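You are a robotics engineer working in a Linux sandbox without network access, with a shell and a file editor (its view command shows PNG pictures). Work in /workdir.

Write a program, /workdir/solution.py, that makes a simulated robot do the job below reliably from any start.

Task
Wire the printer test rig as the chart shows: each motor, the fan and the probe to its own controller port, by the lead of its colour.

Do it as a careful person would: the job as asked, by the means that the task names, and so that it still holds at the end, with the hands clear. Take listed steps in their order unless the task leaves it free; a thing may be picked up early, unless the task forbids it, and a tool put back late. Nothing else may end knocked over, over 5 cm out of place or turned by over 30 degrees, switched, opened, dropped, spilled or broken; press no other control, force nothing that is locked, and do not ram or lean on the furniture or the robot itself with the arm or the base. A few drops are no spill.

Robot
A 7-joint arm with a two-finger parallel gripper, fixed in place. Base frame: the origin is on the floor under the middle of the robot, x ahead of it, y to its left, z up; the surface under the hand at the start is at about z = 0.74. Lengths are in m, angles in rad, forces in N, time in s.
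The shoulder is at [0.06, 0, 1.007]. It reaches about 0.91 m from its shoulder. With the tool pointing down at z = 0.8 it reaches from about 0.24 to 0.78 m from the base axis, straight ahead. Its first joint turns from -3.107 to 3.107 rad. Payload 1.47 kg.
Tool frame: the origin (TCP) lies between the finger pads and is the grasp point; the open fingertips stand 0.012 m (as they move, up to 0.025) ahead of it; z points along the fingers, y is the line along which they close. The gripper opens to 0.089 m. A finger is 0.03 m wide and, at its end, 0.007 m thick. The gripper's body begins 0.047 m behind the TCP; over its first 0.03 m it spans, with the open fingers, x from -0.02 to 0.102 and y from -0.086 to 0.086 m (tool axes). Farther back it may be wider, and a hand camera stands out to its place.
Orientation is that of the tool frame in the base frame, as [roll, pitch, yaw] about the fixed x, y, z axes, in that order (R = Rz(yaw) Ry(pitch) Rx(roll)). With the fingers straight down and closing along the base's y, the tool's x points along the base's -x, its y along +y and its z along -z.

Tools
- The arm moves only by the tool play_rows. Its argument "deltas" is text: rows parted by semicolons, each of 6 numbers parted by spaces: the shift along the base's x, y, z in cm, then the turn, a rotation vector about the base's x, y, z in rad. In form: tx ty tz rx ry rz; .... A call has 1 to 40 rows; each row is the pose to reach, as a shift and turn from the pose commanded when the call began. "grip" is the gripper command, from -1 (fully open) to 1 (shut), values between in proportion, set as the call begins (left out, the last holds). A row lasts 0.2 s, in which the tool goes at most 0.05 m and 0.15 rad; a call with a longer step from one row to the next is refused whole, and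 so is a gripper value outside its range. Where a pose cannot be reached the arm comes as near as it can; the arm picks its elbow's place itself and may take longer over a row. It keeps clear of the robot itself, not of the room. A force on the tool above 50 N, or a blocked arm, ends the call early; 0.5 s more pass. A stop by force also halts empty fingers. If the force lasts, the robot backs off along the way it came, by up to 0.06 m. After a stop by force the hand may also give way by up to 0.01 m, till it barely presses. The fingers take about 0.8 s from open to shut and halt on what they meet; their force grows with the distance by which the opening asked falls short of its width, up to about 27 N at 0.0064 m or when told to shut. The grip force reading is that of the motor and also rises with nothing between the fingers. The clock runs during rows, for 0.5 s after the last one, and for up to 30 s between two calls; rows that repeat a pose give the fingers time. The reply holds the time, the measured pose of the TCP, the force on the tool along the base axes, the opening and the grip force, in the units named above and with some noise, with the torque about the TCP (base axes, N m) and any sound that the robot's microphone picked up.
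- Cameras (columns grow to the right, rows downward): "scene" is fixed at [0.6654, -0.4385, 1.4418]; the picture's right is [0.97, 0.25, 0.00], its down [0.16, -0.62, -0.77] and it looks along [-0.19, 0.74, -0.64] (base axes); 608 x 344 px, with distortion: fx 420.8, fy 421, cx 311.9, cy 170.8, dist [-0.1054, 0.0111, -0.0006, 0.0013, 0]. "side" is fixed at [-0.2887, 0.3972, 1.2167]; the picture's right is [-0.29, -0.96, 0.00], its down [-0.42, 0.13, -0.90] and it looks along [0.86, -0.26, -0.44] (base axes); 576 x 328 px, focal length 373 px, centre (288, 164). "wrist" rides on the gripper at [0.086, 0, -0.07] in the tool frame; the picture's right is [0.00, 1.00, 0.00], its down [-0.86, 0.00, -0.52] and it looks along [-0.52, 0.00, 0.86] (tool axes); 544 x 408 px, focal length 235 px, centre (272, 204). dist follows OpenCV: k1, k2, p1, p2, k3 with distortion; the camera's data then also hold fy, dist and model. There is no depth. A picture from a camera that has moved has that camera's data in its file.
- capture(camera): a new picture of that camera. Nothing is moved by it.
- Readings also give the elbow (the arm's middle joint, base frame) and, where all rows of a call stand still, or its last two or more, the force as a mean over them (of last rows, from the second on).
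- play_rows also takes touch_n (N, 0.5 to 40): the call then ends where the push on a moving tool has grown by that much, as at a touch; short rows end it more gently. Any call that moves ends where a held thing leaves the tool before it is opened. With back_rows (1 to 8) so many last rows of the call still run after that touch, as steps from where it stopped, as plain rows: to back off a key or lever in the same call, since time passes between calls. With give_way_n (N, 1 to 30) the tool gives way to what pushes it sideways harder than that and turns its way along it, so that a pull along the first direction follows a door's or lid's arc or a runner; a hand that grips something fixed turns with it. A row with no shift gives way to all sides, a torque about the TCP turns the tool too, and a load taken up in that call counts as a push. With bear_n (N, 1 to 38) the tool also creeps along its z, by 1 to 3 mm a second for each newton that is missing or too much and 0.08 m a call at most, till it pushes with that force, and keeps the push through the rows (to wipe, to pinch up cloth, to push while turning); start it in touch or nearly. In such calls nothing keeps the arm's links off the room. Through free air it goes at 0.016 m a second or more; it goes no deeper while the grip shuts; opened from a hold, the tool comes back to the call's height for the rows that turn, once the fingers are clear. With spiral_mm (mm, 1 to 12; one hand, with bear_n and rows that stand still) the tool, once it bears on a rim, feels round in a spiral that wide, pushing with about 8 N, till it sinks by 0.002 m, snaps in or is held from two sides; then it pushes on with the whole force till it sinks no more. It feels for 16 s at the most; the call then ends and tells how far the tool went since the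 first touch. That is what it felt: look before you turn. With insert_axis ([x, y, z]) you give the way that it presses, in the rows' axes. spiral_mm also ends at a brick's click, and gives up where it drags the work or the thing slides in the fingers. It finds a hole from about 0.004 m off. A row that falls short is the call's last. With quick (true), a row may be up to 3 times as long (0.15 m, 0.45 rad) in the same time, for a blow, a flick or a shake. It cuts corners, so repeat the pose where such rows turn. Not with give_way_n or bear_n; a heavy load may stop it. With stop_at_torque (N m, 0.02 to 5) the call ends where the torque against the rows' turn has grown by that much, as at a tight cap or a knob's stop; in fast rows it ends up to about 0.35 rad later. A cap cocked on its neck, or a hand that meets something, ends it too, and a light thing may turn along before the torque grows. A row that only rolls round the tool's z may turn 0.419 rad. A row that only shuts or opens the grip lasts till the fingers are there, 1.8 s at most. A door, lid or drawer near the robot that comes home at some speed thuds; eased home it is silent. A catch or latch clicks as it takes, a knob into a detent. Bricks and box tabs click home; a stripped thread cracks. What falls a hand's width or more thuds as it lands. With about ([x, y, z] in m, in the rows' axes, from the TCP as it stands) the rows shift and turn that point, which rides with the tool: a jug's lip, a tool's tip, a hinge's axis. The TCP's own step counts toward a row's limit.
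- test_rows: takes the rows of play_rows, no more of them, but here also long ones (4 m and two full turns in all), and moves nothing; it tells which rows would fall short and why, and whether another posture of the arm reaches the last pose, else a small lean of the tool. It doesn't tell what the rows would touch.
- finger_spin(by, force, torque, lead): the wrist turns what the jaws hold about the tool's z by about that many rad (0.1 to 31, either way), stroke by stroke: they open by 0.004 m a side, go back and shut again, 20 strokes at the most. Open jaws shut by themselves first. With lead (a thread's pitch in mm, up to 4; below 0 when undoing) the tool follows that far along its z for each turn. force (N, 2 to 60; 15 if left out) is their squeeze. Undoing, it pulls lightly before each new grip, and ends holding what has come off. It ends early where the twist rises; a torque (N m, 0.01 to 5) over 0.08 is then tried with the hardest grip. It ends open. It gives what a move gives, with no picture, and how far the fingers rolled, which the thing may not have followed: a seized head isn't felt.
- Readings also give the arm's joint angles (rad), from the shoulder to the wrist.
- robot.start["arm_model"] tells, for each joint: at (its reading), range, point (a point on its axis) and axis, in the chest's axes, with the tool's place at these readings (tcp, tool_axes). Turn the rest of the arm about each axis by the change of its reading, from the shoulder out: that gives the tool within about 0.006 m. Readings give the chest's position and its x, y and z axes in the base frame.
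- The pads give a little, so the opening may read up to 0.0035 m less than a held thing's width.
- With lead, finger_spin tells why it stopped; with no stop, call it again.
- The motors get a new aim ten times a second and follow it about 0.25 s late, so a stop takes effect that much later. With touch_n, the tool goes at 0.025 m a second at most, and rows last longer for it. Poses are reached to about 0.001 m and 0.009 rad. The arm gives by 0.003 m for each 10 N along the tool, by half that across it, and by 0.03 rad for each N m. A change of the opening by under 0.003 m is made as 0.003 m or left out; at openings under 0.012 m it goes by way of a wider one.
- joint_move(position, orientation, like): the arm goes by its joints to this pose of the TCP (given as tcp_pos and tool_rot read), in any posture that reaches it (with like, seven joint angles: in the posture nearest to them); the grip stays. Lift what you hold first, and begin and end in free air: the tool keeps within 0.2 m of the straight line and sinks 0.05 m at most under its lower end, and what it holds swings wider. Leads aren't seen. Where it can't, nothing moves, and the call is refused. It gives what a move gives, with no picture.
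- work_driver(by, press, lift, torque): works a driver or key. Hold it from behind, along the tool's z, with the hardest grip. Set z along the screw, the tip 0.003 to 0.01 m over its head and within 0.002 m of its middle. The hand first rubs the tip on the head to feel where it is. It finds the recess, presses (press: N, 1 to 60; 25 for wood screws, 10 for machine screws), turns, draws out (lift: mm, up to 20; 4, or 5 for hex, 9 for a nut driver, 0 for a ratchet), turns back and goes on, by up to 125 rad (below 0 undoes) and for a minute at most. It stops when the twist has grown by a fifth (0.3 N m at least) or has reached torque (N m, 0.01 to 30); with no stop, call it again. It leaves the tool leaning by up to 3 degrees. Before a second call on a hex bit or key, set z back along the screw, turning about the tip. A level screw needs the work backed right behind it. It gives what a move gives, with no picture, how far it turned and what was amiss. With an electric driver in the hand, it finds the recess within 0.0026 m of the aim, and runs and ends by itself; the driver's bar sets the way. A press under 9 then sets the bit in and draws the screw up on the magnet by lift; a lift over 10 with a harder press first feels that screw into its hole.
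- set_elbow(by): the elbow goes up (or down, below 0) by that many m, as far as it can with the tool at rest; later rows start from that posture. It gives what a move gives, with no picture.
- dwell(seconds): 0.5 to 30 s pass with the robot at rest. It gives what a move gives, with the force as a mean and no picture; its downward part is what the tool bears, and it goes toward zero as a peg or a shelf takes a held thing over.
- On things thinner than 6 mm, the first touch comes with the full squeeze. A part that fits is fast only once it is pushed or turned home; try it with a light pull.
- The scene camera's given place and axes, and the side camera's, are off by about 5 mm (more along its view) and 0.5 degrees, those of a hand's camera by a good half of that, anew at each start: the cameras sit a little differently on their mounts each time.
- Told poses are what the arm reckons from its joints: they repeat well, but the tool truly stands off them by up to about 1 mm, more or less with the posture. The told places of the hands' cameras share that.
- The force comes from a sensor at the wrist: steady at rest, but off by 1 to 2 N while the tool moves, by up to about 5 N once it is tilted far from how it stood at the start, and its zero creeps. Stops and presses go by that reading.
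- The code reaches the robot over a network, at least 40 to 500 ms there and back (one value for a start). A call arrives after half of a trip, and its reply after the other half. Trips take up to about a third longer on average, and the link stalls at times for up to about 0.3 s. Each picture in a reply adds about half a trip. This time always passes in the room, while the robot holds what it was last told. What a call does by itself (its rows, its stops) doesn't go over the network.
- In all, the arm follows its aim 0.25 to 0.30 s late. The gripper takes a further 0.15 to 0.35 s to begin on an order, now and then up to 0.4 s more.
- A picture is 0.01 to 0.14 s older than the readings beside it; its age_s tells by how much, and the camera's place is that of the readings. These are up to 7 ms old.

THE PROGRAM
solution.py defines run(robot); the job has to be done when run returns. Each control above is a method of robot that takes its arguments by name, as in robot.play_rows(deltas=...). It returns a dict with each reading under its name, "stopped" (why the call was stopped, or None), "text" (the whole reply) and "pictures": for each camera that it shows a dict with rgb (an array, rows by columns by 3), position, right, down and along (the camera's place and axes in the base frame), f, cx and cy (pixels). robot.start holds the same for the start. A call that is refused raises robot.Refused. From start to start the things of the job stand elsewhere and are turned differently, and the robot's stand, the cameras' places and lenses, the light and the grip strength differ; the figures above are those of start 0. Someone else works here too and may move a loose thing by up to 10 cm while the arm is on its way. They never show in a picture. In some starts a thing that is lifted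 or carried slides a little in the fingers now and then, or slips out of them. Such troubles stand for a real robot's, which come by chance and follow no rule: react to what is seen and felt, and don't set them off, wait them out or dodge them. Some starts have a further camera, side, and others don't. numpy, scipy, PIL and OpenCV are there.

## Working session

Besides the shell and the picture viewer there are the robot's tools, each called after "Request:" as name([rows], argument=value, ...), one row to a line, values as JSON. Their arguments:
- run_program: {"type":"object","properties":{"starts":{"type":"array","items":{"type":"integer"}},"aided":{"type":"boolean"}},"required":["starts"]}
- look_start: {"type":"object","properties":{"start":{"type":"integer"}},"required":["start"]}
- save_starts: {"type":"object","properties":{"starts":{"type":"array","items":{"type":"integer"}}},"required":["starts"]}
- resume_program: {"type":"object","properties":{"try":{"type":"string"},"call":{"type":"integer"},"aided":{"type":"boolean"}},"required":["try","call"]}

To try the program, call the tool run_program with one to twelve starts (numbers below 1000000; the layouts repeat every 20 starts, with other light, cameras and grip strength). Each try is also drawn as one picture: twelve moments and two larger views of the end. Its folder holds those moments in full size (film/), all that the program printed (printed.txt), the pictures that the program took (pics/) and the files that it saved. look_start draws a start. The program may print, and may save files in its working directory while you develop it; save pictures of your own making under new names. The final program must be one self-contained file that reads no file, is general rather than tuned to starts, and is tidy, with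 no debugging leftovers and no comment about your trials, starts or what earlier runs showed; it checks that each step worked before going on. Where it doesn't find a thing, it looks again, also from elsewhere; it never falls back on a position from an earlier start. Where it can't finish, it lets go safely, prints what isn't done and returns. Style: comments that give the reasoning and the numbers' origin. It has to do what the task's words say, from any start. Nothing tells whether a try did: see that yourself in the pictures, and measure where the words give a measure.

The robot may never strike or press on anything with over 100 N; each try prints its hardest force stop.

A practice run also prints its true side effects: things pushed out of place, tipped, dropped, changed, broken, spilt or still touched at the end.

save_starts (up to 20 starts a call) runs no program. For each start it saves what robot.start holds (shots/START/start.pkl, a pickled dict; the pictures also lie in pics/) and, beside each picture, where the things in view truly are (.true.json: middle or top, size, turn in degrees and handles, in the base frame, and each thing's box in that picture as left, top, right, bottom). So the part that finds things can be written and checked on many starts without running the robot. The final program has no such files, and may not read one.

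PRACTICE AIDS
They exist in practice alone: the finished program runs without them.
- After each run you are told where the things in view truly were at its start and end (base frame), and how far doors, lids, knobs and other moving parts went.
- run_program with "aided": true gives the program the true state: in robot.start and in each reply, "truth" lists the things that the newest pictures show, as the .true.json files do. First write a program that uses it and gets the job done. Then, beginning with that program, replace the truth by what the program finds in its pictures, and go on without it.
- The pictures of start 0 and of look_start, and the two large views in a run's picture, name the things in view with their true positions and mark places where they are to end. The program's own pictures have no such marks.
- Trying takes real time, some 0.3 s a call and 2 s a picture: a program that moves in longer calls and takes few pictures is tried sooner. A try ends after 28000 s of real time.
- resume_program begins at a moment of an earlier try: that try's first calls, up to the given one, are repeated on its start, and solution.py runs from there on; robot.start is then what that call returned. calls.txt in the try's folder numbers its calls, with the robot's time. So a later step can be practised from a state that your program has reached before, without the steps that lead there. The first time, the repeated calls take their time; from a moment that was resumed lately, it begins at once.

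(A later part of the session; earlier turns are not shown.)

View /workdir/v/a.png

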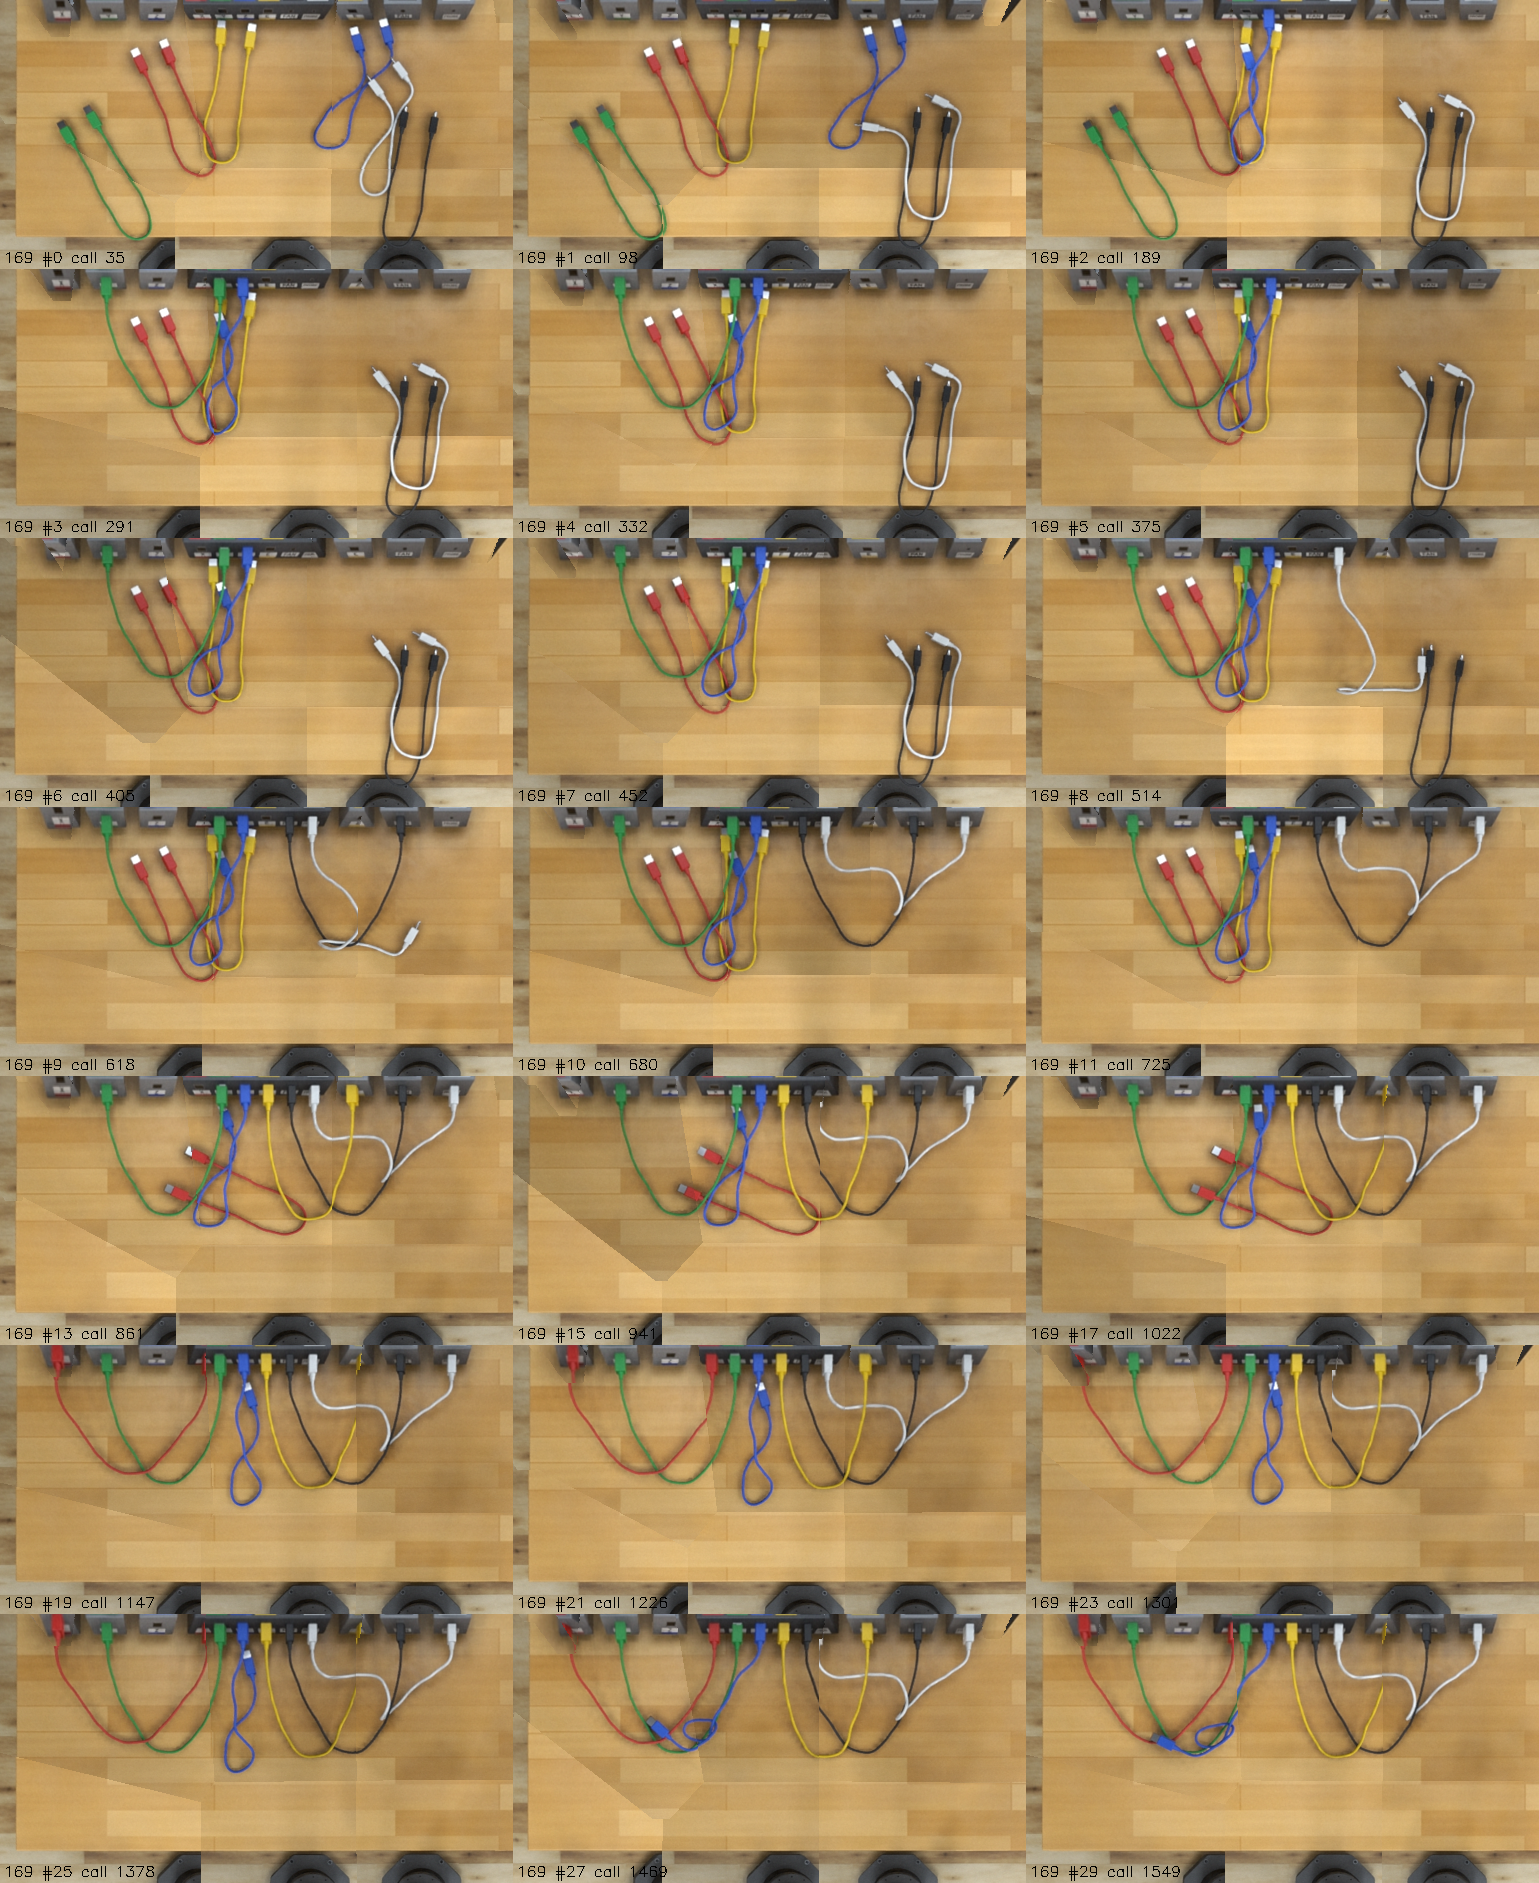

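```bash
cd /workdir && cmp solution.py final_v7.py && echo SAME && python3 -m py_compile solution.py && echo COMPILES && wc -l solution.py && grep -nE "open\(|pickle|np\.load|imread|imwrite|truth|\.save\(|^import|^from" solution.py; echo ---; grep -niE "start [0-9]|trial|earlier run|debug|TODO|practice" solution.py; echo ---; sed -n 1,60p solution.py; ls -d */ | head -30
```

```text
SAME
COMPILES
1505 solution.py
2:from collections import namedtuple
3:from itertools import cycle
5:import cv2
6:import numpy as np
7:from scipy.optimize import least_squares
8:from scipy.spatial.transform import Rotation
---
---
"""Wire the printer test rig: six leads, each from its device to its controller port."""
from collections import namedtuple
from itertools import cycle

import cv2
import numpy as np
from scipy.optimize import least_squares
from scipy.spatial.transform import Rotation

# ---------------------------------------------------------------------------- the things
# Lengths are in m. Those of the rig and the plugs are measured in rectified close-ups.
# Rig frame: origin on the bench under the middle of the controller's front, x into the
# sockets, y to the left, z up. All seven fronts lie in the plane x = 0.

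# The chart, line by line: lead -> (name, y of its controller port, y of its device).
CHART = {'red': ('X', 0.085, 0.310), 'green': ('Y', 0.051, 0.235), 'blue': ('Z', 0.017, 0.160),
         'yellow': ('E', -0.017, -0.160), 'black': ('FAN', -0.051, -0.235),
         'white': ('PROBE', -0.085, -0.310)}
# How the labels' colour bars look (sRGB); matching is blind to gain and offset.
BAR = {'red': (175, 35, 35), 'green': (45, 135, 65), 'blue': (45, 75, 175),
       'yellow': (215, 175, 40), 'black': (35, 35, 35), 'white': (225, 225, 220)}
ROUND_HOLE = {'black': 0.0061, 'white': 0.0041}     # diameters; the others are oblong
SOCKETS = [(colour, end) for colour in CHART for end in ('port', 'device')]
SOCKET_Z, FRONT_LABEL_Z, RIG_TOP, TOP_LABEL_X = 0.026, 0.0108, 0.0424, 0.0147
BENCH_Z = 0.74                                      # as told; refined by sight and touch

# Tool frame: where the nearly shut fingers end, and how wide and thick they are there.
TIP_Z, FINGER_HALF, FINGER_THICK, FULL_OPEN = 0.025, 0.015, 0.007, 0.089
GAP = 0.0035            # between each open finger and the plug


def socket_y(socket):
    colour, end = socket
    return CHART[colour][1 if end == 'port' else 2]


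class Trouble(Exception):
    """A step did not work; the text says what was seen or felt."""


# ---------------------------------------------------------------------------- geometry

def frame(x=0.0, y=0.0, z=0.0, yaw=0.0, pitch=0.0, roll=0.0):
    """A pose as a 4 x 4 matrix. Positive pitch dips the x axis."""
    pose = np.eye(4)
    pose[:3, :3] = Rotation.from_euler('xyz', [roll, pitch, yaw]).as_matrix()
    pose[:3, 3] = x, y, z
    return pose


def apply(pose, points):
    return np.asarray(points, float) @ pose[:3, :3].T + pose[:3, 3]


def inverse(pose):
    return np.linalg.inv(pose)


def raised(pose, by):
    return frame(z=by) @ pose
__pycache__/
cache/
pics/
runs/
shots/
src/
src_v1/
src_v2/
src_v3/
src_v4/
src_v5/
src_v6/
start0/
v/
```

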